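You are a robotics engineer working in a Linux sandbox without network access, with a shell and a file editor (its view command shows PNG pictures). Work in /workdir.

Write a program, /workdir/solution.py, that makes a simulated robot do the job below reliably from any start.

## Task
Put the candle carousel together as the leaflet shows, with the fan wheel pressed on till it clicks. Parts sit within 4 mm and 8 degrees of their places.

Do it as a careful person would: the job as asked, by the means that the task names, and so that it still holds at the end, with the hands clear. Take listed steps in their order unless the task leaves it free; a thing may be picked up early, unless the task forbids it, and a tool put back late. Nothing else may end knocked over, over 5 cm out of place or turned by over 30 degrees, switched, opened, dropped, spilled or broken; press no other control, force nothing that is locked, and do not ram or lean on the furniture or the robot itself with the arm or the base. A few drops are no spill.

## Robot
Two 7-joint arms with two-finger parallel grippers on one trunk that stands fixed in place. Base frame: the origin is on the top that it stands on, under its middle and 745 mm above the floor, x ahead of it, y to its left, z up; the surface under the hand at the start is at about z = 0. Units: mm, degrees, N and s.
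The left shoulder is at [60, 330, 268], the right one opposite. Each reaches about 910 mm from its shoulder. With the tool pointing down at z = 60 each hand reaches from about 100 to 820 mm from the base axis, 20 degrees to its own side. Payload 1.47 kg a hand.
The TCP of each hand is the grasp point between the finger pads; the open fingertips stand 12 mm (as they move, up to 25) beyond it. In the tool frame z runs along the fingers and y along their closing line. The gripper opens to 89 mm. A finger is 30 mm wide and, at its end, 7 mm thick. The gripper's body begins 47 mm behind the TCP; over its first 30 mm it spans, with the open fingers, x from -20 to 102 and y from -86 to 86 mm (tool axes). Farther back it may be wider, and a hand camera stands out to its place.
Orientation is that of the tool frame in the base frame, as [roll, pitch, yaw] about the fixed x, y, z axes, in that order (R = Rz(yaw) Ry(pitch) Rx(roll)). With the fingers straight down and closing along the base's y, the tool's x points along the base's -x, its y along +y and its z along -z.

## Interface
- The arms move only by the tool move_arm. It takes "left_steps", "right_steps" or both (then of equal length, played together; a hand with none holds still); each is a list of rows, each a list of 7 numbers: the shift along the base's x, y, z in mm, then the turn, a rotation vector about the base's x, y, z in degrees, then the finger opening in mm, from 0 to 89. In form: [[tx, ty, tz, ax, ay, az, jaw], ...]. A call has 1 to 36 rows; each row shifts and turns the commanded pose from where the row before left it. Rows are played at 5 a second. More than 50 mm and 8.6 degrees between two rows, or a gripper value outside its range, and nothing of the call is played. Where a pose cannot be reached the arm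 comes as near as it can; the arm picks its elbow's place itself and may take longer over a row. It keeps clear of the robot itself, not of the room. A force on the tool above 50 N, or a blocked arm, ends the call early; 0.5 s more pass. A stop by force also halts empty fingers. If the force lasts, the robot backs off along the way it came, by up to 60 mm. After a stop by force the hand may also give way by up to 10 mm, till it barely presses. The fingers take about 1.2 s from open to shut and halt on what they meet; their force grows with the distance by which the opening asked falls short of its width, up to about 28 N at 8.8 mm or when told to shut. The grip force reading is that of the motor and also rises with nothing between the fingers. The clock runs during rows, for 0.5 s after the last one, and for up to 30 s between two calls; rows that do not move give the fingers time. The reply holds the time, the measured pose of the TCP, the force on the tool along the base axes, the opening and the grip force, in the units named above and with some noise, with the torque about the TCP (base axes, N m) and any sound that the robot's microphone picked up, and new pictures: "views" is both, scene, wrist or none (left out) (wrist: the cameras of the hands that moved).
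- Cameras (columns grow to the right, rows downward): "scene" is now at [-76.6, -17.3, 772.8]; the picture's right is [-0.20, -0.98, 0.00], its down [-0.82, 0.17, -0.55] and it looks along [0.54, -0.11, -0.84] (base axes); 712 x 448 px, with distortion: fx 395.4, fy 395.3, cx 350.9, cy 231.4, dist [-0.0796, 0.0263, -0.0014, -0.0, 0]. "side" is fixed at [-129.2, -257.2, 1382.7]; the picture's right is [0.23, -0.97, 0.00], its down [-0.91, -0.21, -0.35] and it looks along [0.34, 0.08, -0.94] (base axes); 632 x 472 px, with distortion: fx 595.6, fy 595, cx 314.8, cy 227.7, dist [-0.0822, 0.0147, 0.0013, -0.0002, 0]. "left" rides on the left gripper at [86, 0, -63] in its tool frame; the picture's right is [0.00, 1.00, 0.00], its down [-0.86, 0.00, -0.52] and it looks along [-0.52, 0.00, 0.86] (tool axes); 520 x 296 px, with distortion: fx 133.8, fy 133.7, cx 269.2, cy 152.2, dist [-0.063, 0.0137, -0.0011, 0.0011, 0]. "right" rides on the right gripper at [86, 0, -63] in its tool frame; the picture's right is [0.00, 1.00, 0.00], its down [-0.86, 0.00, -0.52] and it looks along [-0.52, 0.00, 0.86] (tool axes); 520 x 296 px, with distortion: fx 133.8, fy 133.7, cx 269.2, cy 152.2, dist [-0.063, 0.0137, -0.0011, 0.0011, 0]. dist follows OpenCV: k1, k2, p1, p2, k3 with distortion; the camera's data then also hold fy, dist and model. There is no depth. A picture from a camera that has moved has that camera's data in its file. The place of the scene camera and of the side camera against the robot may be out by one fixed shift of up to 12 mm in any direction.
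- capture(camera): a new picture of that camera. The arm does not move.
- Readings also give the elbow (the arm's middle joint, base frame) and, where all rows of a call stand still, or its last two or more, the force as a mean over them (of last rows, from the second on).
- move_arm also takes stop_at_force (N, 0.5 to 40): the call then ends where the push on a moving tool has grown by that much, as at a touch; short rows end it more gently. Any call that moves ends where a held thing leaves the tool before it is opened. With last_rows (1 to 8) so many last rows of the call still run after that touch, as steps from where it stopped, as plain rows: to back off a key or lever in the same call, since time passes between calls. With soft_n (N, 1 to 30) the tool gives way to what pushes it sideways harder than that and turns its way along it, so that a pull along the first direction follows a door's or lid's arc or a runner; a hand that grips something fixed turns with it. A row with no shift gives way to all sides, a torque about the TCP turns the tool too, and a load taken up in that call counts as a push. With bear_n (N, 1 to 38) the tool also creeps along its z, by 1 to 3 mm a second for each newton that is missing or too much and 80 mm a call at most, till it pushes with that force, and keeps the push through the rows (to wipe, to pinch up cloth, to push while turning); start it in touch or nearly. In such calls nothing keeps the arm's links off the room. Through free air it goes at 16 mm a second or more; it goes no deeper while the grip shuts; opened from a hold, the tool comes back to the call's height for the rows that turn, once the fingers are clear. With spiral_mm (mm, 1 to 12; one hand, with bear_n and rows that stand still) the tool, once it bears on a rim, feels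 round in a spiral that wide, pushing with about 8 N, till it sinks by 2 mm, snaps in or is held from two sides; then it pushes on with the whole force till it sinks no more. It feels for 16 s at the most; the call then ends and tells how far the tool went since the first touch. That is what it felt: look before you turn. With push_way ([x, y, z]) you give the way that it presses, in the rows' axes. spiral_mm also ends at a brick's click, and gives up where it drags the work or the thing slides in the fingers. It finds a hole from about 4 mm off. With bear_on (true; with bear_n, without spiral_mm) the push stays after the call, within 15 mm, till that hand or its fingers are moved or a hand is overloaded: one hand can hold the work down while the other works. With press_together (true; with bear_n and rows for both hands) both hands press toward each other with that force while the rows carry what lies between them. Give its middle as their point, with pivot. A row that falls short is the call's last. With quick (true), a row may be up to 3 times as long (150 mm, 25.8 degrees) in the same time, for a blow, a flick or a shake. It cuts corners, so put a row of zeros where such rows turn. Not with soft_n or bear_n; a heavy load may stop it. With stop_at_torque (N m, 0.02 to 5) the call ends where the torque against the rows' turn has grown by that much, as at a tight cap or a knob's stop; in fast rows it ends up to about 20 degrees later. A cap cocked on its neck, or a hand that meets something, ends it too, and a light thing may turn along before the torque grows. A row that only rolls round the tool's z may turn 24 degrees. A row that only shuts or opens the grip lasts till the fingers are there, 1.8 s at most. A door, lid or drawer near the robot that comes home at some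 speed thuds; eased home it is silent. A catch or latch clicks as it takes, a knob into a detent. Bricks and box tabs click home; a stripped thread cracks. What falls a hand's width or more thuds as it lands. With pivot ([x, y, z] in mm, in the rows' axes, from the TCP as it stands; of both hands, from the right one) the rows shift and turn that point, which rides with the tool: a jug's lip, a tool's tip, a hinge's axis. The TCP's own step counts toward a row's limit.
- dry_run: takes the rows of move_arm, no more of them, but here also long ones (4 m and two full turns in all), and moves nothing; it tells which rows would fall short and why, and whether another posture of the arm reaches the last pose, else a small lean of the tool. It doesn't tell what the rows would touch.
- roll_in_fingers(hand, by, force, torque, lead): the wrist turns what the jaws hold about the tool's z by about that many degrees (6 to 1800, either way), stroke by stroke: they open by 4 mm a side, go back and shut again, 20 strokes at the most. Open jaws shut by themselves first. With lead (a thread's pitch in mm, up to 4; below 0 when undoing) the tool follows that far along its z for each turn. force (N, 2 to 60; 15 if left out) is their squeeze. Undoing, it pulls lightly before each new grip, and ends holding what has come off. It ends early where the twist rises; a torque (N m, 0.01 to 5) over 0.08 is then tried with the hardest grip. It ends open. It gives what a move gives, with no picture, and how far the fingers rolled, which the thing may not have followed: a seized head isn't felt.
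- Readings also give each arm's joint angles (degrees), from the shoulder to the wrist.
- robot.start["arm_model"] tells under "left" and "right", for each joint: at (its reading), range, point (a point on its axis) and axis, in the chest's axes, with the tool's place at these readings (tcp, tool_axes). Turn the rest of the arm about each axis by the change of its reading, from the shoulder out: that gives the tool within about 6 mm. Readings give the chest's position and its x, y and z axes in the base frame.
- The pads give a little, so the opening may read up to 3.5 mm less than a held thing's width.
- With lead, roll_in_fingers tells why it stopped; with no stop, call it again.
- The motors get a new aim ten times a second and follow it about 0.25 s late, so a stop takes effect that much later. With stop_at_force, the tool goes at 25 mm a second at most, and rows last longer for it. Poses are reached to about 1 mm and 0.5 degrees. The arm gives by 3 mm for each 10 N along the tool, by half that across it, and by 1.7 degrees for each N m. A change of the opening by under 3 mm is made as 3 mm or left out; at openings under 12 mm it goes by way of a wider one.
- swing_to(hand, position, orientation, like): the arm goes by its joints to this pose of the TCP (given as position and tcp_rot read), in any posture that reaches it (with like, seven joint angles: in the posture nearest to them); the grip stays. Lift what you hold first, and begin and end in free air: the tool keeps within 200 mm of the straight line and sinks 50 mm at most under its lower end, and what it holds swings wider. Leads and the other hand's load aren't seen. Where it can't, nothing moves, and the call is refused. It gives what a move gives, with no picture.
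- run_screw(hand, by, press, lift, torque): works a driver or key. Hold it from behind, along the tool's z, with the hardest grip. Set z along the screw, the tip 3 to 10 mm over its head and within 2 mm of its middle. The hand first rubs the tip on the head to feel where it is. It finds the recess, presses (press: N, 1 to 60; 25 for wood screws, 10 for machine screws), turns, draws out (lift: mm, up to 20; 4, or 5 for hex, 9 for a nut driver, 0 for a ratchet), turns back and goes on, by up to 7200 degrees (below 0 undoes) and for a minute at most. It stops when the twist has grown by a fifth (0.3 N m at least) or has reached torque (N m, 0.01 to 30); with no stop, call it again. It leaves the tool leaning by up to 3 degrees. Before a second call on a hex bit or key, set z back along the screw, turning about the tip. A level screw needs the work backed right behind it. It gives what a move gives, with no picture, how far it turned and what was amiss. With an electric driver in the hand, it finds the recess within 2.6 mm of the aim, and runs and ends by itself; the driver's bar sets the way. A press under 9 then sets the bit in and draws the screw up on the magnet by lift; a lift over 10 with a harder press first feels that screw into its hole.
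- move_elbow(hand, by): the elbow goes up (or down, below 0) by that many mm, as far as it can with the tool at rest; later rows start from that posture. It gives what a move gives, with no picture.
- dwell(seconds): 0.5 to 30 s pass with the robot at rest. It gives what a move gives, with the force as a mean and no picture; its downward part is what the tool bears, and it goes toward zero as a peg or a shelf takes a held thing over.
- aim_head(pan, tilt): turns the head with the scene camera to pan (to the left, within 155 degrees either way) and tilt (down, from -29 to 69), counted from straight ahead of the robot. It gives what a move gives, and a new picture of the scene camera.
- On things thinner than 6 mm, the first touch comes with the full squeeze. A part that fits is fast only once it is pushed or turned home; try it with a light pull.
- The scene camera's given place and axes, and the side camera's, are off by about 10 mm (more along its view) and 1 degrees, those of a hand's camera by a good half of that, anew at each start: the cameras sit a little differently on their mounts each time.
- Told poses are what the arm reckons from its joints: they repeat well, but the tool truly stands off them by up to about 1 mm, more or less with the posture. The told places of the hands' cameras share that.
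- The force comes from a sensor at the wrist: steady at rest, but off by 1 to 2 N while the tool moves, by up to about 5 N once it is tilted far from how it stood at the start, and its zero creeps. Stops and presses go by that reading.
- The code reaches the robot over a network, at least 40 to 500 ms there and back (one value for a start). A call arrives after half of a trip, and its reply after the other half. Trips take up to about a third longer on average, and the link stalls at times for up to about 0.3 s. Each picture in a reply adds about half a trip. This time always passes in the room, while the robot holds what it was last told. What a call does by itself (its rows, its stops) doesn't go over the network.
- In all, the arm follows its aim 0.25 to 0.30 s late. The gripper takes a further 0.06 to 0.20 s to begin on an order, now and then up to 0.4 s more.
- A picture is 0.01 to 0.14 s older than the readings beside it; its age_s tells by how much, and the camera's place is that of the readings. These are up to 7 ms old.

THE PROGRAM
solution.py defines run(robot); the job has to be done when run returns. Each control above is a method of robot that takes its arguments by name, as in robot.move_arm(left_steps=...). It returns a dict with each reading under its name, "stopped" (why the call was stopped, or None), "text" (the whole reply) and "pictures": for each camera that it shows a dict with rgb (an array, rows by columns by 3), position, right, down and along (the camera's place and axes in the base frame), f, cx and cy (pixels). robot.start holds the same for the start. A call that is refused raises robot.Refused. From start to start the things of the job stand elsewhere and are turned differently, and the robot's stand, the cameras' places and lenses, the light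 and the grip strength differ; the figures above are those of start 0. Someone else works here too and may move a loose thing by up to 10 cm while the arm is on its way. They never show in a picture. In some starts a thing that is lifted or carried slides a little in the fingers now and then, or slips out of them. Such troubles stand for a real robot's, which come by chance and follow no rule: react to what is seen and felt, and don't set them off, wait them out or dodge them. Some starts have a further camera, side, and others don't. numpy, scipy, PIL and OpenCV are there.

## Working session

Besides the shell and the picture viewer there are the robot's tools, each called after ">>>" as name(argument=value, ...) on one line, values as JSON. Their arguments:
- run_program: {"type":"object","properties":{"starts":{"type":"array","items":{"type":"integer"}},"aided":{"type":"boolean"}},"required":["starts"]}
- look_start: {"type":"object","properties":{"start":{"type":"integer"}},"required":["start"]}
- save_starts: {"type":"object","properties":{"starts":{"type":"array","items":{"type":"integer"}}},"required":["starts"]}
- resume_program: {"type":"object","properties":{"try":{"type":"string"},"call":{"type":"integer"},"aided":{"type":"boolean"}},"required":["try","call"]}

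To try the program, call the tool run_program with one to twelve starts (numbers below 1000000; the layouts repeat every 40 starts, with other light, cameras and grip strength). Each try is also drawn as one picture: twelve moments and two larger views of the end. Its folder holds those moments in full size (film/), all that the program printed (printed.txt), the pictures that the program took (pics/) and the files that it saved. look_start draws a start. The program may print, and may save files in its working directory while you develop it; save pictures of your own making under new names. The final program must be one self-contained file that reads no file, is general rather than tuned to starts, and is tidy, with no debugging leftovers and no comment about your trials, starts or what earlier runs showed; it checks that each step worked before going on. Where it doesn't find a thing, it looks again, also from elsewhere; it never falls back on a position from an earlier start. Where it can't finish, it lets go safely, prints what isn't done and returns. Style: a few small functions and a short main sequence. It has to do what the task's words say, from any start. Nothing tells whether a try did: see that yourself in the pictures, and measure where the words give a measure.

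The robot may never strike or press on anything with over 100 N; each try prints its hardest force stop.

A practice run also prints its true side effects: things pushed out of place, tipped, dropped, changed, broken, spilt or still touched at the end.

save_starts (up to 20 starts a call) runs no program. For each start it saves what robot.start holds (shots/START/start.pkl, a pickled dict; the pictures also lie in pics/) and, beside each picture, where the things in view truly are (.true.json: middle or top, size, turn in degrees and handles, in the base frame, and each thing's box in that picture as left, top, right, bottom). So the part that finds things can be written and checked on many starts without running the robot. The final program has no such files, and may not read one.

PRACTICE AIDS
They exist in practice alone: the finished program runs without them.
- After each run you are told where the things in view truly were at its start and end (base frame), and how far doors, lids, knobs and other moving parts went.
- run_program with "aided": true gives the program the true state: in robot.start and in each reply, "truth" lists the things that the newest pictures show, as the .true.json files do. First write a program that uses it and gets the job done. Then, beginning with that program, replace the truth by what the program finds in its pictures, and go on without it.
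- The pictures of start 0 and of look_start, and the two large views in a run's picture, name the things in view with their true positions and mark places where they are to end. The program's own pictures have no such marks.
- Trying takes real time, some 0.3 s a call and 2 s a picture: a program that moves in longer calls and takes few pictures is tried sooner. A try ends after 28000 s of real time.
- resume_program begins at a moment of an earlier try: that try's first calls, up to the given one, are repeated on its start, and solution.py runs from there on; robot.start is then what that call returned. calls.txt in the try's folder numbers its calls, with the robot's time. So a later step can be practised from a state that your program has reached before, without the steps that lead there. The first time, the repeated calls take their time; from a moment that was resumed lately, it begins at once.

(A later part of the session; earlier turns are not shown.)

```bash
cd /workdir; cat src/p7*.py src/x_dev.py; cat build.sh tr.sh rv.py fake.py
```

```text
# ---------------------------------------------------------------- handling

def take(cell, arm, part, choice, pictures=()):
    """Shut the fingers on a part, after a last look at it."""
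    grip, tool = choice.grip, choice.frame @ choice.grip.tool
    travel(cell, arm, backed(tool, grip.standoff), choice.joints)
    arm.set_jaw(grip.width + TAKING)
    views = cell.views([arm.picture(), *pictures], part)
    where, score = fit(part.shape, part.pose, views, (5, 4, 3, 2, 2, 1.5), (4, 4, 4, 4, 4, 4) if pictures else (4, 4, .3, .3, .3, 3))
    if score < .2 or length(step_between(part.pose, where)) > 10:
        raise Trouble(f'the {part.kind} is not where it was')
    tool = where @ inverse(part.pose) @ tool
    arm.settle(backed(tool, grip.standoff - 22))
    arm.glide(tool, pace=3, stop_at_force=5)
    if apart(arm.tool, tool) < 3.5:
        arm.set_jaw(0)
    if arm.jaw or not -5 < arm.width - grip.width < 5:
        width = arm.width
        arm.set_jaw(grip.width + TAKING)
        arm.glide(backed(tool, grip.standoff), pace=10)
        raise Trouble(f'the fingers missed the {part.kind}: they stood at {width:.0f} mm')
    arm.grip = grip._replace(width=max(arm.width, grip.width - 1.5))
    arm.hold(part, tool @ inverse(grip.tool))


def let_go(arm):
    """Open the fingers and draw them off the part."""
    arm.held = None
    arm.set_jaw(arm.grip.width + LEAVING + 1)
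    arm.glide(backed(arm.tool, arm.grip.standoff), pace=10)


def pick_up(cell, part, step):
    choice, arm = plan_pick(cell, part, step)
    park(cell, arm.other)
    take(cell, arm, part, choice)
    if arm.glide(raised(arm.tool, LIFT), pace=4, stop_at_force=12):
        let_go(arm)
        raise Trouble(f'the {part.kind} is stuck')


def random_frames(cell, arm, tilts, heights, count=1500):
    """Poses of a held part round about the carousel, with the tool tilted toward the other arm's side."""
    places = CHANCE.uniform((200, cell.middle() - 330, heights[0]), (480, cell.middle() + 330, heights[1]), (count, 3))
    bearing, tilt, yaw = CHANCE.uniform((-130, tilts[0], 0), (-50, tilts[1], 360), (count, 3)).T
    return pose(places) @ turn('z', arm.sign * bearing) @ turn('y', -tilt) @ pointing_down(yaw) @ inverse(arm.grip.tool)


def hand_over(cell, giver, step):
    """Pass the part to the other hand, which takes it so that it can be seated."""
    taker, part = giver.other, giver.held
    choice = Relay(cell, taker, step).best(giver.grip)
    if choice.grip is None:
        raise Trouble(f'the other hand cannot take the {part.kind}')
    frames = random_frames(cell, giver, (20, 90), (170, 330))
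    turns = choice.frame[CHANCE.choice(len(choice.frame), len(frames))]
    gives, takes = frames @ giver.grip.tool, frames @ turns @ choice.grip.tool
    near = (1 - length(frames[:, :2, 3] - cell.part('base').pose[:2, 3]) / 220).clip(0)
    shared = (2 * near + frames[:, 2, 3] / 200 + abs(frames[:, 1, 3] - cell.middle()) / 300 + (1 - taker.sign * -takes[:, 1, 2])
              + (angle(gives[:, :3, 2], -UP) / 45) ** 2 + (angle(takes[:, :3, 2], -UP) / 45) ** 2)
    best = np.argsort(shared)[:36]
    giving, postures = Station(giver, cell.room(giver), frames[best], LEAVING, LIFT).rate(giver.grip)
    taking, joints = Station(taker, cell.room(taker), (frames @ turns)[best], TAKING, LIFT).rate(choice.grip)
    costs = shared[best] + giving + taking + 9 * (cell.room(giver).gap(placed(frames[best], part.shape.skin[::5])) < 30)
    if np.isinf(costs.min()):
        raise Trouble('there is no place for the hands to meet')
    meeting = costs.argmin()
    go(cell, giver, gives[best[meeting]], postures[meeting])
    picture = giver.picture()
    if measure_held(cell, giver, [picture]) < .15:
        raise Trouble(f'the {part.kind} is not seen in the fingers')
    take(cell, taker, part, choice._replace(frame=part.pose @ turns[best[meeting]], joints=joints[meeting]), [picture])
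    let_go(giver)
    park(cell, giver)


def put_down(cell, arm):
    """Lay the held part on a free spot of the table, or let it go where it is if there is none."""
    try:
        frames = random_frames(cell, arm, (-45, 45), (0, 0))
        frames[:, 2, 3] += 2 - placed(frames, arm.held.shape.corners)[..., 2].min(1)
        room = cell.room(arm)
        frames = frames[room.tree.query(placed(frames, arm.held.shape.middle[None])[:, 0])[0] > arm.held.shape.radius + 25]
        station = Station(arm, room, frames, LEAVING, LIFT, lambda tools: placed(frames, arm.held.shape.middle[None])[:, 0, 2] / 5)
        choice = station.best(arm.grip) if len(frames) else None
        if choice and np.isfinite(choice.cost):
            go(cell, arm, raised(choice.frame @ arm.grip.tool, LIFT), choice.joints)
        arm.glide(raised(arm.tool, -lowest(arm, arm.tool) - 5), pace=2.5, stop_at_force=4)
    finally:
        let_go(arm)


# ---------------------------------------------------------------- seating

PECKS = np.concatenate([np.zeros((2, 3)), ring(1.5, 0, range(0, 360, 60))[:, :3, 3], ring(3, 0, range(15, 360, 30))[:, :3, 3]])


def hover(cell, arm, step):
    """Bring the held part over a free seat and measure both. Returns the seat, or None if the grip will not do."""
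    for _ in range(4):
        choice = seat_station(cell, arm, step, arm.held).best(arm.grip)
        if choice.cost > 9:
            return None
        go(cell, arm, raised(choice.frame @ arm.grip.tool, step.depth + HOVER), choice.joints)
        seat = sight(cell, arm, step, choice.frame)
        if length(step_between(raised(seat, step.depth + HOVER), arm.held.pose)) < 7:
            return seat
    raise Trouble(f'the {step.kind} does not come to rest over its seat')


def sight(cell, arm, step, seat):
    """Measure the held part and its seat in one picture. Returns the seat."""
    picture, parent = arm.picture(), cell.part(step.parent)
    seat = inverse(parent.pose) @ seat
    if measure_held(cell, arm, [picture]) < .15:
        raise Trouble(f'the {step.kind} is not seen in the fingers')
    track(cell, step.parent, picture)
    return parent.pose @ seat


def lower(arm, seat):
    """Lower the held part until it rests, giving way to what guides it. Returns its height over the seat."""
    arm.rest()
    zero, height = arm.force, np.inf
    for _ in range(5):
        arm.glide(raised(arm.tool, seat[2, 3] - 6 - arm.held.pose[2, 3]), pace=1.5, stop_at_force=4)
        arm.rest()
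        before, height, push = height, arm.held.pose[2, 3] - seat[2, 3], (arm.force - zero) * [1, 1, 0]
        if length(push) < 1.5 or height > before - .3:
            break
        arm.play([[*(.2 * push).clip(-1, 1)[:2], .5, 0, 0, 0]])
    return height


def insert(cell, arm, step, seat):
    """Feel the held part into its seat."""
    for count, offset in enumerate(PECKS):
        arm.settle(shifted(seat, offset + (step.depth + 3) * UP) @ arm.grip.tool)
        height = lower(arm, seat)
        if height < min(step.depth / 2, 6):
            return arm.play([[0, 0, .7, 0, 0, 0]])
        if abs(height - step.depth) < 8:
            arm.hold(arm.held, raised(arm.held.pose, step.depth - height))
        arm.glide(raised(arm.tool, step.depth + 4 - min(height, step.depth)))
        if count % 7 == 0:
            seat = sight(cell, arm, step, seat)
    arm.glide(raised(arm.tool, HOVER))
    raise Trouble(f'the {step.kind} does not go in')


def press_wheel(cell, arm):
    """Press on the hub with shut fingers until the wheel clicks."""
    hub = backed(pose(cell.part('wheel').pose[:3, 3]) @ shifted(arm.tool, -arm.tool[:3, 3]), tip_reach(0))
    arm.set_jaw(0)
    arm.settle(raised(hub, 8))
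    arm.rest()
    zero, clicks = arm.force, arm.clicks
    arm.glide(raised(hub, -5), pace=1.5, stop_at_force=4)
    for _ in range(30):
        if arm.clicks > clicks or (arm.force - zero)[2] > 38:
            break
        drift = .6 * step_between(arm.tool, hub)[:2]
        arm.play([[*drift, -1.5, 0, 0, 0], np.zeros(6), np.zeros(6)])
    arm.glide(raised(hub, 15), pace=3)
    arm.glide(raised(hub, 50))
    return arm.clicks > clicks


def is_seated(cell, part, step):
    """Count a part as built if it sits in one of its seats."""
    for seat in free_seats(cell, step):
        steps = step_between(seat @ symmetries(step.kind) @ pose(part.shape.middle), part.pose @ pose(part.shape.middle))
        if length(steps[0, :3]) < 3.5 and length(steps[:, 3:]).min() < (7 if step.kind in FOLDS else 12):
            cell.loose.remove(part)
            cell.built.append(Thing(part.kind, seat))
            return True
    return False


def mount(cell, step):
    """One go at putting a part into its place, from wherever the last go has left things."""
    if not cell.holder():
        part = locate(cell, step.kind)
        if is_seated(cell, part, step):
            return
        pick_up(cell, part, step)
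    seat = hover(cell, cell.holder(), step)
    if seat is None:
        hand_over(cell, cell.holder(), step)
        return
    arm = cell.holder()
    part = arm.held
    insert(cell, arm, step, seat)
    let_go(arm)
    part.pose, score = fit(part.shape, seat, cell.views([arm.picture()], part), slack=(3, 3, .5, 2, 2, 2))
    if score > .25 and is_seated(cell, part, step) and step.kind == 'wheel':
        press_wheel(cell, arm)


def run(robot):
    cell = Cell(robot)
    survey(cell)
    for step in STEPS:
        troubles = 0
        while free_seats(cell, step) and troubles < 6:
            try:
                mount(cell, step)
            except Trouble as trouble:
                print(trouble)
                troubles += 1
                if cell.holder():
                    put_down(cell, cell.holder())
        if free_seats(cell, step):
            print('Not done:', step.kind)
            break
    for arm in cell.arms:
        park(cell, arm)


# ======== development only
import pickle, time, traceback, os
np.set_printoptions(suppress=True,precision=1,linewidth=200)
def ypr(T): return np.r_[T[:3,3],Rotation.from_matrix(T[:3,:3]).as_euler('xyz',degrees=True)]
class Dev: calls=0; pics=0; depth=0; log=None; data=None; t0=time.time(); cell=None; cpu={}
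def note(*a):
    Dev.log.write('%4d %4.0f %s%s\n'%(Dev.calls,time.time()-Dev.t0,'  '*Dev.depth,' '.join(map(str,a)))); Dev.log.flush()
def dump(*rec): pickle.dump(rec,Dev.data); Dev.data.flush()
def snap(cell):
    T=lambda L:[(t.kind,t.pose.copy(),t.sure) for t in L]
    return dict(fixed=T(cell.fixed),built=T(cell.built),loose=T(cell.loose),table=cell.table,low=cell.low.copy(),high=cell.high.copy(),
      extra={k:v for k,v in vars(cell).items() if isinstance(v,(bool,int,float))},
      arms=[dict(mount_error=a.mount_error,table_colour=a.table_colour,jaw=a.jaw,tool=a.tool,joints=a.joints,width=a.width,clicks=a.clicks,grip=a.grip and tuple(a.grip),held=cell.loose.index(a.held) if a.held in cell.loose else None) for a in cell.arms])
def restore(cell,s,live=False):
    for k in('fixed','built','loose'): setattr(cell,k,[Thing(*t) for t in s[k]])
    cell.table=s['table']; cell.set_walls(*s['high'][:2],s['low'][1]); vars(cell).update(s['extra'])
    for a,d in zip(cell.arms,s['arms']):
        vars(a).update({k:v for k,v in d.items() if not(live and k in('tool','joints','width'))}); a.grip=d['grip'] and Grip(*d['grip']); a.held=None if d['held'] is None else cell.loose[d['held']]
class Proxy:
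    def __init__(s,r): s.r=r; s.start=r.start; s.Refused=r.Refused
    def __getattr__(s,n):
        def f(**k):
            try: rep=getattr(s.r,n)(**k)
            except s.r.Refused as e: Dev.calls+=1; note('REFUSED',n,e); raise
            Dev.calls+=1; Dev.last=rep
            if rep['stopped'] and not(k.get('stop_at_force') and 'left' not in rep['stopped'][5:]): note('stopped:',n,rep['stopped'][:150])
            for l in rep['text'].split('\n'):
                if 'heard' in l: note(l)
            return rep
        return f
def show(v):
    if isinstance(v,Thing): return '%s%s s%.2f'%(v.kind,ypr(v.pose),v.sure)
    if isinstance(v,Arm): return v.side[0].upper()
    if isinstance(v,Step): return v.kind
    if isinstance(v,Choice): g=v.grip; return 'cost %.1f w%.0f tip%s z%s lean %.0f'%(v.cost,g.width,placed(g.tool,np.array([[0,0,tip_reach(g.width)]]))[0],g.tool[:3,2],angle((v.frame@g.tool)[:3,2],-UP))
    if isinstance(v,np.ndarray) and v.shape==(4,4): return str(ypr(v))
    if isinstance(v,(float,np.floating)): return '%.2f'%v
    if isinstance(v,(str,bool)): return str(v)
    if isinstance(v,(list,tuple)) and len(v)<30: return ' '.join(filter(None,map(show,v)))
    return ''
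def traced(name,state=False,quiet=False):
    g=globals(); f=g[name]
    def w(*a,**k):
        if state: dump('state',name,Dev.calls,Dev.pics,snap(Dev.cell))
        t=time.process_time(); args=show(a)
        if not quiet: note(name,args); Dev.depth+=1
        try: r=f(*a,**k)
        except Trouble as e: note('!!',name,e); raise
        finally: Dev.depth-=not quiet; Dev.cpu[name]=Dev.cpu.get(name,0)+time.process_time()-t
        if quiet==1 or (not quiet and show(r)): note(name+' '+args if quiet else '','->',show(r))
        return r
    g[name]=w
_pic=Arm.picture
def picture(a):
    p=_pic(a); d=dict(Dev.last['pictures'][a.side]); rgb=d.pop('rgb'); Dev.pics+=1; p.n=Dev.pics
    dump('pic',Dev.pics,Dev.calls,a.side,d,cv2.imencode('.png',np.asarray(rgb,np.uint8))[1],snap(Dev.cell),Dev.last.get('truth')); note('picture',Dev.pics,show(a),ypr(a.tool)); return p
Arm.picture=picture
_fit=fit
def fit(shape,where,views,*a,**k):
    r=_fit(shape,where,views,*a,**k); import sys; who=sys._getframe(1).f_code.co_name
    if who in('take','mount','measure_held','calibrate','inspect','confirm'): note('fit',who,step_between(where@pose(shape.middle),r[0]@pose(shape.middle)),'%.2f'%r[1])
    return r
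_hold=Arm.hold
def hold(a,part,where): note('hold',show(a),'w%.1f'%a.width,step_between(part.pose@pose(part.shape.middle),where@pose(part.shape.middle))); _hold(a,part,where)
Arm.hold=hold
_mc=move_carousel
def move_carousel(cell,ref,m): note('carousel by',ref.kind,step_between(ref.pose,m)[[0,1,5]]); _mc(cell,ref,m)
_Cell=Cell
class Cell(_Cell):
    def __init__(s,r): super().__init__(r); Dev.cell=s
_run=run
RESUME=None
def run(robot):
    Dev.log=open('trace.txt','w'); Dev.data=open('data.pkl','wb'); Dev.t0=time.time()
    for n in('mount','pick_up','hand_over','put_down','hover'): traced(n,True)
    for n in('survey','calibrate','locate','look_closer','take','insert','press_wheel','find_parts'): traced(n)
    for n in('find_furniture','plan_pick','lower','measure_held','is_seated','find','levelled'): traced(n,quiet=1)
    for n in('travel','close_ups','track','examine'): traced(n,quiet=2)
    if RESUME:
        f=open(RESUME[0],'rb')
        while not((r:=pickle.load(f))[0]=='state' and r[2]==RESUME[1]): pass
        globals()['survey']=lambda cell: restore(cell,r[4],True); Dev.calls=RESUME[1]
    try: _run(Proxy(robot))
    except Exception: note(traceback.format_exc()); print(traceback.format_exc()[-600:])
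    note('cpu',{k:round(v) for k,v in Dev.cpu.items()}); print('calls',Dev.calls,'pics',Dev.pics,'real %.0f cpu %.0f'%(time.time()-Dev.t0,time.process_time()),'built',len(Dev.cell.built)-1)
#!/bin/bash
# ./build.sh         -> development build;  ./build.sh final -> clean build;  ./build.sh RUN CALL -> development build that resumes
cd /workdir/src; cat p?_*.py > ../solution.py
[ "$1" = final ] || cat x_dev.py >> ../solution.py
[ -n "$2" ] && echo "RESUME=('/workdir/runs/$1/data.pkl',$2)" >> ../solution.py
cd ..; python -c "import solution" && python -m pyflakes solution.py 2>/dev/null | head; wc -l solution.py
#!/bin/bash
# compact trace
grep -vE "fit measure_held|stopped: move_arm stopped in row [0-9]+ \((left|right) hand\): the force on the tool changed|levelled|find [a-z]* ?robot|  locate|pick_up|  take |look_closer|is_seated.*False|^ *[0-9]+ +[0-9]+     -> " runs/$1/trace.txt | sed -E 's/ +/ /g; s/\[ /[/g; s/plan_pick [a-z]+\[[^]]*\] s[0-9.]+ [a-z]+/plan/; s/lower ([LR]) \[[^]]*\]/lower/' | cut -c1-130
# offline view of a development run
from fake import *
_src=open('/workdir/src/x_dev.py').read(); exec(_src[_src.index('def snap'):_src.index('class Proxy')])
class Run:
    def __init__(s,name):
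        s.name=name; s.n=int(name.split('start')[1]); s.pics={}; s.states=[]; f=open(f'/workdir/runs/{name}/data.pkl','rb')
        try:
            while 1:
                r=pickle.load(f)
                if r[0]=='pic': s.pics[r[1]]=r
                else: s.states.append(r)
        except (EOFError,pickle.UnpicklingError): pass
        s.robot=Fake(s.n%40)
    def cell(s,st): c=Cell(s.robot); restore(c,st); return c
    def state(s,call,name=None): return s.cell([r for r in s.states if r[2]==call and name in(None,r[1])][0][4])
    def pic(s,k,cell=None):
        _,_,call,side,d,png,st,truth=s.pics[k]; c=s.cell(st); a=c.arms[side=='right']
        p=Picture(dict(d,rgb=cv2.imdecode(png,1)),a); p.truth=truth; p.n=k
        if cell: p.arm=cell.arms[side=='right']
        return c,p
def draw(c,p,things,size=400,pad=12,box=None,lines=True,gain=None,views=None):
    px=np.concatenate([p.project(placed(t.pose,t.shape.corners))[0] for t in things]) if box is None else np.array(box)
    lo=np.maximum(px.min(0)-pad,0).astype(int); hi=np.minimum(px.max(0)+pad,p.size).astype(int)
    if (hi-lo).min()<5: return np.zeros((10,10,3),np.uint8)
    sc=size/(hi-lo).max(); im=p.rgb[lo[1]:hi[1],lo[0]:hi[0],::-1].astype(float); gain=gain or 235/np.percentile(im,99.5)
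    im=cv2.resize((255*(im*gain/255).clip(0,1)**.8).astype(np.uint8),None,fx=sc,fy=sc,interpolation=cv2.INTER_CUBIC)
    for t in things if lines else ():
        own=[x for x in c.things()+[a.held for a in c.arms if a.held] if x.kind==t.kind and apart(x.pose,t.pose)<15]
        o=c.views([p],t if t in own or not own else own[0])[0].outline(t.shape,t.pose)
        if o is None: continue
        for uv in o[1]: cv2.circle(im,tuple(((uv-lo+.5)*sc-.5).round().astype(int).tolist()),0 if sc<4.5 else 1,(255,255,0),-1)
    im=im[::-1,::-1].copy(); cv2.putText(im,str(p.n),(3,14),0,.5,(255,255,255)); return im
def tile(ims,cols,out='/workdir/v/m.png'):
    h=max(i.shape[0] for i in ims);w=max(i.shape[1] for i in ims)
    rows=-(-len(ims)//cols);M=np.zeros((rows*h,cols*w,3),np.uint8)
    for k,i in enumerate(ims): M[k//cols*h:k//cols*h+i.shape[0],k%cols*w:k%cols*w+i.shape[1]]=i
    cv2.imwrite(out,M)
# offline planning helpers
import pickle,time,sys,os
exec(''.join(open('/workdir/src/'+f).read() for f in sorted(os.listdir('/workdir/src')) if f[0]=='p'))
np.set_printoptions(suppress=True,precision=1,linewidth=170)
def ypr(T): return np.r_[T[:3,3],Rotation.from_matrix(T[:3,:3]).as_euler('xyz',degrees=True)]
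def tilt(T): return np.degrees(np.arccos(np.clip(T[2,2],-1,1)))
class Fake:
    class Refused(Exception): pass
    def __init__(s,n): s.start=pickle.load(open(f'/workdir/shots/{n}/start.pkl','rb'))
def fake_cell(n):
    things,table=pickle.load(open(f'/workdir/v/th{n}.pkl','rb')); c=Cell(Fake(n)); things=[Thing(t.kind,t.pose,t.sure) for t in things]
    c.table=table; c.set_walls(*table.max(0)[:2],table[:,1].min())
    c.fixed=[t for t in things if t.kind in('robot','rack','tray','leaflet','stand')]; c.built=[t for t in things if t.kind=='base']; c.loose=[t for t in things if t.kind in KIT]
    return c
def gdesc(g):
    z=g.tool[:3,2]; tip=placed(g.tool,np.array([[0,0,tip_reach(g.width)]]))[0]
    return 'c%.1f w%.0f tip%s z%s x%s'%(g.cost,g.width,tip.round().astype(int),z.round(1),g.tool[:3,0].round(1))
class Kin(Fake):
    """teleporting robot"""
    def __init__(s,n):
        super().__init__(n); s.st=dict(s.start); s.arms={k:Arm(s,k) for k in('left','right')}; s.calls=0; s.arms['left'].wall=2000; s.arms['right'].wall=-2000
    def put(s,side,q,w=None):
        a=s.arms[side]; T=a.chain(q[None])[0][0]; s.calls+=1
        s.st.update({side+'_position':T[:3,3],side+'_tcp_rot':Rotation.from_matrix(T[:3,:3]).as_euler('xyz',degrees=True),side+'_joint angles':q,'stopped':None})
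        if w is not None: s.st[side+'_gripper_width']=w
        a.read(s.st); return dict(s.st)
    def move_arm(s,**k):
        side='left' if 'left_steps' in k else 'right'; a=s.arms[side]; T=a.tool; q=a.joints
        for r in k[side+'_steps']: T=nudged(T,np.array(r[:6])); q=a.follow(T[None],q[None],4)[0][0]
        return s.put(side,q,r[6])
    def swing_to(s,hand,position,orientation,like): return s.put(hand,np.array(like))
```

```bash
cd /workdir; ls runs | tail -5; ls runs/017_start1 | head -20; ./tr.sh 017_start1 | wc -l; ./tr.sh 017_start1 | sed -n 1,260p
```

```text
015_start1
016_start13
016_start37
017_start0
017_start1
calls.txt
data.pkl
film
film.png
pics
printed.txt
solution.py
trace.txt
927
 0 0 survey 
 9 9 picture 1 L [260.4 -27.7 249.8 180. 0. -89.9]
 11 12 picture 2 L [440.5 -27.4 249.3 180. 0. -89.9]
 13 13 picture 3 L [439.9 151.4 250.3 180. 0. -90. ]
 15 15 picture 4 L [260.2 150.7 250.1 179.9 0.1 -90. ]
 17 17 picture 5 L [259.8 329.1 249.7 -180. 0.2 -90.1]
 19 19 picture 6 L [440.1 328.8 249.5 -180. 0.2 -90.1]
 23 22 picture 7 R [259.6 -142.4 250. 180. 0.1 90.2]
 25 24 picture 8 R [439.8 -142.3 249.9 180. 0.1 90.2]
 27 26 picture 9 R [440.2 -321. 250.1 180. 0.1 90.2]
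 29 27 picture 10 R [260.3 -320.1 249.7 180. 0.1 90.2]
 31 29 picture 11 R [260. -499.3 250.4 180. 0.1 90.2]
 33 32 picture 12 R [439.9 -499.4 249.8 180. 0.1 90.2]
 33 34 find_furniture base -> base[270.2 -97.1 -0. 0. -0. 1.9] s0.54
 33 34 calibrate L base[270.2 -97.1 -0. 0. -0. 1.9] s0.54
 38 40 picture 13 L [270.1 -97.3 105.2 -180. -0.4 -100.1]
 42 45 picture 14 L [270.1 -97.5 105.3 179.7 -0.1 -40.2]
 46 50 picture 15 L [270.1 -97.4 104.8 -179.6 0.1 49.6]
 50 54 picture 16 L [229.4 -38.5 136.7 179.9 -24.9 -49.9]
 51 55 fit calibrate [1.1 0.2 0. 0. -0. 0. ] 0.68
 51 56 fit calibrate [0. -0.1 0. 0. 0. 0. ] 0.62
 51 56 -> base[271.4 -97. 0. 0. -0. 2.2] s0.62
 51 56 calibrate R base[270.2 -97.1 -0. 0. -0. 1.9] s0.54
 57 62 picture 17 R [270.3 -97.2 105.1 -179.9 -0.2 100.2]
 61 66 picture 18 R [270.1 -97.3 105.6 -179.9 0. 40.1]
 65 71 picture 19 R [270.1 -97. 104.9 179.9 -0.1 -50.4]
 69 75 picture 20 R [231.1 -155.7 145.8 179.8 -24.7 50.1]
 70 76 fit calibrate [0.1 0.3 -0. -0. -0. 0. ] 0.71
 70 77 fit calibrate [-0. 0. -0. -0. -0. 0.] 0.66
 70 77 -> base[270.3 -96.8 -0. -0. -0. 2.2] s0.66
 70 78 find_furniture rack -> rack[360. -498.1 0. -0. -0. 0.1] s0.32
 70 80 find_furniture tray -> tray[352.1 141.3 -0. 0. 0. -0. ] s0.50
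 70 83 find_furniture leaflet -> leaflet[499.1 -109.6 -0. -0. -0. 0.5] s0.41
 70 83 find_parts 
 70 106 mount turntable
 76 117 picture 21 L [562.9 228.3 205.7 179.9 29.9 86.5]
 81 122 picture 22 L [533.4 162.3 205.3 -179.5 29.9 -133. ]
 81 123 -> turntable[560.1 190.1 -0.3 -0. 0. 56.7] s0.51
 81 123 -> turntable[560.1 190.1 -0.3 -0. 0. 56.7] s0.51
 81 124 plan -> cost 0.6 w8 tip[0. -0. 108.] z[0. -0. -1.] lean 0 L
 86 129 picture 23 L [560.5 190.3 212.7 -179.8 0.2 56.9]
 86 129 fit take [-0.7 -0.3 -0. -0. -0. -0.4] 0.57
 91 133 hold L w8.0 [-0.7 -0.3 -0. -0. -0. -0.4]
 92 135 hover L turntable
 96 140 picture 24 L [271.7 -97.2 168.7 180. 0. -57.6]
 96 140 hold L w8.0 [1. -0. -0.3 -0.1 -0.1 -0. ]
 96 140 measure_held L -> 0.48
 96 140 carousel by base [0.1 0.1 -0. ]
 96 140 -> [271.5 -96.8 4.5 0. 0. -57.8]
 96 140 insert L turntable [271.5 -96.8 4.5 0. 0. -57.8]
 102 145 lower -> -0.34
 106 148 picture 25 L [270. -97.8 219.1 180. 0. -57.6]
 106 148 fit mount [0.4 0.1 -0.2 -0.6 0.1 -0. ] 0.48
 106 148 is_seated turntable[271.7 -97.5 4.4 -0.4 -0.4 -57.8] s0.51 turntable -> True
 106 148 mount fir
 111 152 picture 26 L [155.1 84.8 98.1 180. 30. -45.5]
 115 155 picture 27 L [155.3 80.3 98.2 179.5 30. 54.2]
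 115 155 -> fir[188.8 82.8 16.1 106.3 56.1 -75.8] s0.52
 115 155 -> fir[188.8 82.8 16.1 106.3 56.1 -75.8] s0.52
 115 170 plan -> cost 4.7 w26 tip[-9.7 -0. 11.1] z[-1. 0. 0.2] lean 1 L
 120 177 picture 28 L [179.6 83.7 81.9 179.8 0.9 0.6]
 120 177 fit take [0.5 0.6 -0. 0. -0. -0.1] 0.45
 125 180 hold L w25.0 [0.5 0.6 -0. -145.4 -1.4 -23.1]
 126 181 hover L fir
 126 181 hand_over L fir
 130 193 picture 29 L [471.9 -137.4 241. -167.8 41. 89.8]
 130 193 hold L w25.0 [-0.4 -1.5 -1.5 8.8 -1.2 -1.3]
 130 193 measure_held L -> 0.19
 133 196 picture 30 R [461.4 -232.2 292.9 173.5 -47.5 92.8]
 133 197 fit take [0.9 -0.2 0.2 -1. 0.8 1.8] 0.32
 138 201 hold R w17.3 [0.9 -0.2 0.2 -1.6 -13. 7.6]
 142 206 mount fir
 142 206 hover R fir
 146 212 picture 31 R [291.5 -127.3 111.6 179.5 19.9 -58. ]
 146 212 hold R w16.0 [-1.6 3.4 -6.6 11.7 7. -0.1]
 146 212 measure_held R -> 0.36
 146 212 carousel by turntable [-1. -0.1 -0.3]
 150 216 picture 32 R [287.1 -124.4 118.8 179.4 6.3 -58.3]
 150 216 hold R w16.0 [0.3 -0.1 0. 0. 0. -0. ]
 150 216 measure_held R -> 0.34
 150 216 carousel by turntable [0.2 -0. 0.2]
 150 216 -> [286.9 -122.8 25. 0. 0. -57.9]
 150 216 insert R fir [286.9 -122.8 25. 0. 0. -57.9]
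 154 220 lower -> -0.02
 158 223 picture 33 R [290.7 -127.8 150.2 179.4 6.3 -58.3]
 158 223 fit mount [-1.5 0.7 0. -0.2 -0. 0. ] 0.26
 158 223 is_seated fir[285.5 -122.2 25. -0.1 -0.2 -57.8] s0.52 fir -> True
 158 223 mount snowman
 167 231 picture 34 L [466.1 -21.8 114.7 -179.9 29.9 -104.1]
 172 235 picture 35 L [465.1 -31.7 114.8 179.9 29.8 95.9]
 172 236 -> snowman[464.4 -26.5 1. 0. -0. -46.8] s0.63
 172 236 -> snowman[464.4 -26.5 1. 0. -0. -46.8] s0.63
 172 242 plan -> cost 1.4 w18 tip[1.6 -0. 27.8] z[-0.3 -0. -0.9] lean 20 R
 181 250 picture 36 R [434. -25.2 106.2 179.9 20. 176.8]
 181 250 fit take [-1.3 0.1 -0.1 0. -0. 0.1] 0.63
 186 253 hold R w17.6 [-1.3 0.1 -0.1 0.1 -0. -136.2]
 187 255 hover R snowman
 191 260 picture 37 R [289.3 -60.3 103.1 -180. 19.9 62.4]
 191 261 hold R w17.6 [-0.4 0.2 -0.1 -0. 0. 0. ]
 191 261 measure_held R -> 0.32
 191 261 carousel by turntable [-0.4 -0.7 0.2]
 191 261 -> [284.4 -70.7 25. 0. -0. 62.4]
 191 261 insert R snowman [284.4 -70.7 25. 0. -0. 62.4]
 197 265 lower -> 0.30
 201 268 picture 38 R [297.6 -44. 132.3 180. 19.9 62.4]
 201 268 fit mount [0.6 0.7 -0. -0.3 0.4 0. ] 0.34
 201 268 is_seated snowman[284.8 -70.1 25. 0.3 0.4 62.4] s0.63 snowman -> True
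 201 268 mount bell
 206 273 picture 39 L [294.6 292.2 107.8 179.9 29.9 -1.8]
 210 275 picture 40 L [304.7 299.6 107.6 179.9 29.6 -101.7]
 210 275 -> bell[303.7 291.9 1.1 -0. 0. -138. ] s0.73
 210 275 -> bell[303.7 291.9 1.1 -0. 0. -138. ] s0.73
 210 292 plan -> cost 3.3 w19 tip[2.3 -0. 18.7] z[-0.3 -0. -0.9] lean 20 L
 215 300 picture 41 L [333.3 300.1 98.6 179.7 20. 16.2]
 215 300 fit take [-0. 0. -0. -0. 0. 0.] 0.42
 220 303 hold L w18.9 [-0. 0. -0. -0. 0. 154.1]
 221 305 hover L bell
 226 312 picture 42 L [231.5 -93.5 92.8 -179.5 19.8 152.2]
 226 312 hold L w18.9 [1.6 -1.1 0.2 0. -0. -0. ]
 226 312 measure_held L -> 0.28
 226 312 carousel by turntable [2.5 -0.7 -1.7]
 226 312 -> [242.2 -98.8 25. -0. -0. 150.7]
 226 312 insert L bell [242.2 -98.8 25. -0. -0. 150.7]
 232 316 lower -> 8.46
 232 316 hold L w18.9 [0. 0. -0.5 0. 0. 0. ]
 234 318 picture 43 L [232. -94.1 78.7 180. 19.7 150.6]
 234 318 hold L w18.9 [0.8 -0.2 0. -0. 0. -0. ]
 234 318 measure_held L -> 0.31
 234 318 carousel by turntable [0.1 -0.1 -0.2]
 240 322 lower -> 7.54
 240 322 hold L w18.9 [0. 0. 0.5 0. 0. 0. ]
 247 328 lower -> 8.20
 247 328 hold L w18.9 [0. 0. -0.2 0. 0. 0. ]
 254 333 lower -> 8.20
 254 333 hold L w18.9 [0. 0. -0.2 0. 0. 0. ]
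 261 340 lower -> 0.37
 265 343 picture 44 L [212. -81.2 123.6 -179.7 19.9 150.6]
 265 343 fit mount [-1.2 0.5 0. 0. 0. -0. ] 0.36
 265 343 is_seated bell[241. -98.3 25. -0. -0. 150.7] s0.73 bell -> True
 265 343 mount post
 271 349 picture 45 L [475.7 170.4 187.1 179.9 30.2 -8.6]
 275 351 picture 46 L [436.6 155.3 186.7 -180. 29.9 -128.5]
 275 351 -> post[452. 174.5 8.5 -0. 0. -155.7] s0.66
 275 351 -> post[452. 174.5 8.5 -0. 0. -155.7] s0.66
 275 353 plan -> cost 0.4 w18 tip[-1.9 -0. 95.2] z[-0.2 -0. -1. ] lean 10 L
 278 355 picture 47 L [463.6 167.5 189.2 -179.9 10.2 -33. ]
 278 355 fit take [-0.1 -0.4 0. 0. -0. -0. ] 0.42
 283 359 hold L w17.9 [-0.1 -0.4 0. -0. -0. 122.6]
 284 361 hover L post
 288 366 picture 48 L [337.4 -99.9 155.8 -179.9 9.8 -27.9]
 288 366 hold L w17.9 [-0.2 -0.4 -0.1 0.1 -0. 0. ]
 288 366 measure_held L -> 0.37
 288 366 carousel by base [-1.7 1.9 -0. ]
 288 366 -> [335. -94.2 4.5 0. 0. -27.8]
 288 366 insert L post [335. -94.2 4.5 0. 0. -27.8]
 292 371 lower -> 1.08
 296 374 picture 49 L [346.5 -100.3 187.3 -179.9 9.8 -27.9]
 296 374 fit mount [-0.3 0.4 0. -0.2 0.2 -0. ] 0.30
 296 374 is_seated post[334.5 -94. 4.5 -0.3 0.1 -27.8] s0.66 post -> True
 296 374 mount post
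 299 377 picture 50 L [445.5 226.5 185.7 180. 30. -7.6]
 301 379 picture 51 L [411.8 252.4 185.3 -180. 30.1 112.2]
 301 379 -> post[420.9 229.9 8.2 0. -0. 17.2] s0.67
 301 379 -> post[420.9 229.9 8.2 0. -0. 17.2] s0.67
 301 380 plan -> cost 0.5 w18 tip[-1.9 -0. 95.2] z[-0.2 -0. -1. ] lean 10 L
 304 383 picture 52 L [431.9 237.6 189.1 179.9 9.9 33.3]
 304 383 fit take [0.4 -0.6 -0. 0. -0. 0. ] 0.36
 309 387 hold L w17.9 [0.4 -0.6 -0. 0. -0. 16.2]
 310 389 hover L post
 315 395 picture 53 L [241.5 -155.6 154.3 179.8 9.9 -88.3]
 315 395 hold L w17.6 [1.2 -0.2 -0. 0. -0. -0. ]
 315 395 measure_held L -> 0.20
 315 395 carousel by base [0.8 0.9 -0.5]
 315 395 -> [241.6 -152.1 4.5 0. 0. -88.3]
 315 395 insert L post [241.6 -152.1 4.5 0. 0. -88.3]
 321 401 lower -> 1.32
 325 405 picture 54 L [240.3 -165.8 186.8 179.9 10.1 -88.2]
 325 405 fit mount [0.6 -0.5 -0. -0.1 -0. -0. ] 0.20
 325 405 mount post
 330 409 picture 55 L [390.4 151.3 191.3 -179.8 30.3 -82.7]
 332 410 picture 56 L [406.8 188.8 191. -179.8 30. 37.2]
 332 410 -> post[386.9 174.5 8.6 0. 0. 176.8] s0.64
 332 410 -> post[386.9 174.5 8.6 0. 0. 176.8] s0.64
 332 411 plan -> cost 0.5 w18 tip[-1.9 -0. 95.2] z[-0.2 -0. -1. ] lean 10 L
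 335 414 picture 57 L [398.4 167.7 189.8 -179.8 10. -30. ]
 335 414 fit take [0.1 0.2 -0. -0. 0. -0. ] 0.30
 340 417 hold L w17.9 [0.1 0.2 -0. 0. 0. 152.9]
 341 419 hover L post
 345 424 picture 58 L [235.9 -39.2 155.7 -179.6 10.1 151.4]
 345 424 hold L w17.9 [0.7 0.1 0. 0.1 -0. 0. ]
 345 424 measure_held L -> 0.38
 345 424 carousel by base [-0. -2.2 0.2]
 345 424 -> [238. -43.6 4.5 -0. -0. 152. ]
 345 424 insert L post [238. -43.6 4.5 -0. -0. 152. ]
 351 429 lower -> 14.54
 351 429 hold L w17.9 [0. 0. -1. 0. 0. 0.]
 353 431 picture 59 L [234.7 -42.2 142.9 180. 10.1 151.8]
 353 431 hold L w17.9 [0.6 -0.6 0.1 -0. 0. -0. ]
 353 431 measure_held L -> 0.39
 353 431 carousel by base [-0.1 0.1 0. ]
 359 435 lower -> 13.73
 359 435 hold L w17.9 [0. 0. -0.2 0. 0. 0. ]
 365 440 lower -> 13.49
 365 440 hold L w17.9 [0. 0. 0. 0. 0. 0.]
 372 445 lower -> 13.46
 372 445 hold L w17.9 [0. 0. 0. 0. 0. 0.]
 379 452 lower -> 0.45
 383 455 picture 60 L [222.9 -33.9 188.4 -179.8 10.3 151.8]
 383 455 fit mount [-0.2 -0.1 -0. 0.1 0. -0. ] 0.32
 383 455 is_seated post[237.7 -43.6 4.5 -0.1 -0. 152. ] s0.64 post -> True
 383 455 mount post
 389 461 picture 61 R [259.9 -169.5 182.7 -179.6 29.9 -44.6]
 393 464 picture 62 R [248.1 -129.1 182.1 179.9 30.2 75. ]
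 393 464 -> post[240.1 -152.9 5.3 0. -0. -85.3] s0.51
 393 464 -> post[240.1 -152.9 5.3 0. -0. -85.3] s0.51
 393 464 is_seated post[240.1 -152.9 5.3 0. -0. -85.3] s0.51 post -> True
 393 464 mount crown
 395 466 picture 63 R [341.1 -302.5 165.2 179.9 29.9 0.6]
 397 468 picture 64 R [288.9 -259.6 165.4 180. 30.1 100.8]
 397 468 -> crown[290.3 -315.4 36.1 0. 0. 60. ] s0.81
 397 468 -> crown[290.3 -315.4 36.1 0. 0. 60. ] s0.81
 397 469 plan -> cost 2.6 w24 tip[40. 0. -8.] z[0. 0. -1.] lean 0 R
 401 472 picture 65 R [309.8 -349.7 91.7 -179.9 0. 120.1]
 401 472 fit take [0.2 0.3 0.4 -0.1 0. -0.1] 0.69
 406 475 hold R w24.0 [0.1 -23.7 0.4 -0.1 -0.1 -120.1]
 407 477 hover R crown
 412 483 picture 66 R [250.5 -63.9 208.3 179.8 0.3 -58.2]
 412 483 hold R w24.0 [0.8 -0.7 0.4 -0.4 0.1 -0.4]
 412 483 measure_held R -> 0.50
 412 483 carousel by base [-1.4 1.1 0.2]
 412 483 -> [270.3 -96.8 128. -0. -0. 122.2]
 412 483 insert R crown [270.3 -96.8 128. -0. -0. 122.2]
 418 492 lower -> 0.48
 422 495 picture 67 R [248.4 -62.9 183. -179.9 0.3 -57.7]
 422 496 fit mount [0.9 -0.3 0.3 -0.5 0.4 0. ] 0.49
 422 496 mount crown
 429 502 picture 68 L [271.8 -129.2 256.7 -180. 30.1 -78.9]
 432 505 picture 69 L [271. -41.7 256.4 -179.9 30.2 80.7]
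 432 505 -> crown[272. -97.1 128.5 -0. 0. 122.3] s0.65
 432 505 -> crown[272. -97.1 128.5 -0. 0. 122.3] s0.65
 432 506 plan -> cost 1.4 w24 tip[35. 0. -8.] z[0. 0. -1.] lean 0 L
 435 510 picture 70 L [253.3 -67.3 183.5 -179.9 -0.1 -57.8]
 435 510 fit take [0.2 0. -0. -0. 0. -0.3] 0.45
 440 514 hold L w24.0 [0.2 0. -0. -0. 0. -0.3]
 441 517 hover L crown
 445 521 picture 71 L [251.8 -67.3 207.3 -179.6 0.1 -57.3]
 445 521 hold L w24.0 [0.9 0.8 0. -0.4 0.1 0.1]
 445 521 measure_held L -> 0.47
 445 521 carousel by base [1. -0. -0.1]
 445 521 -> [271.4 -96.8 128. -0. -0. 122. ]
 445 521 insert L crown [271.4 -96.8 128. -0. -0. 122. ]
 451 531 lower -> 0.71
 455 535 picture 72 L [251.1 -68.3 183.7 -179.5 0.3 -57.8]
 455 535 fit mount [0.6 0. 0.1 -0.5 0.5 -0.2] 0.45
 455 535 mount crown
 458 538 picture 73 L [307.4 -76.1 256.8 -179.9 30. 12.1]
 460 541 picture 74 L [267.8 -82.9 263.9 -180. 10. -148.2]
 460 541 -> crown[271.1 -96.8 128.8 -0. -0. 121.9] s0.64
 460 541 -> crown[271.1 -96.8 128.8 -0. -0. 121.9] s0.64
 460 542 plan -> cost 1.4 w24 tip[35. 0. -8.] z[0. 0. -1.] lean 0 L
```

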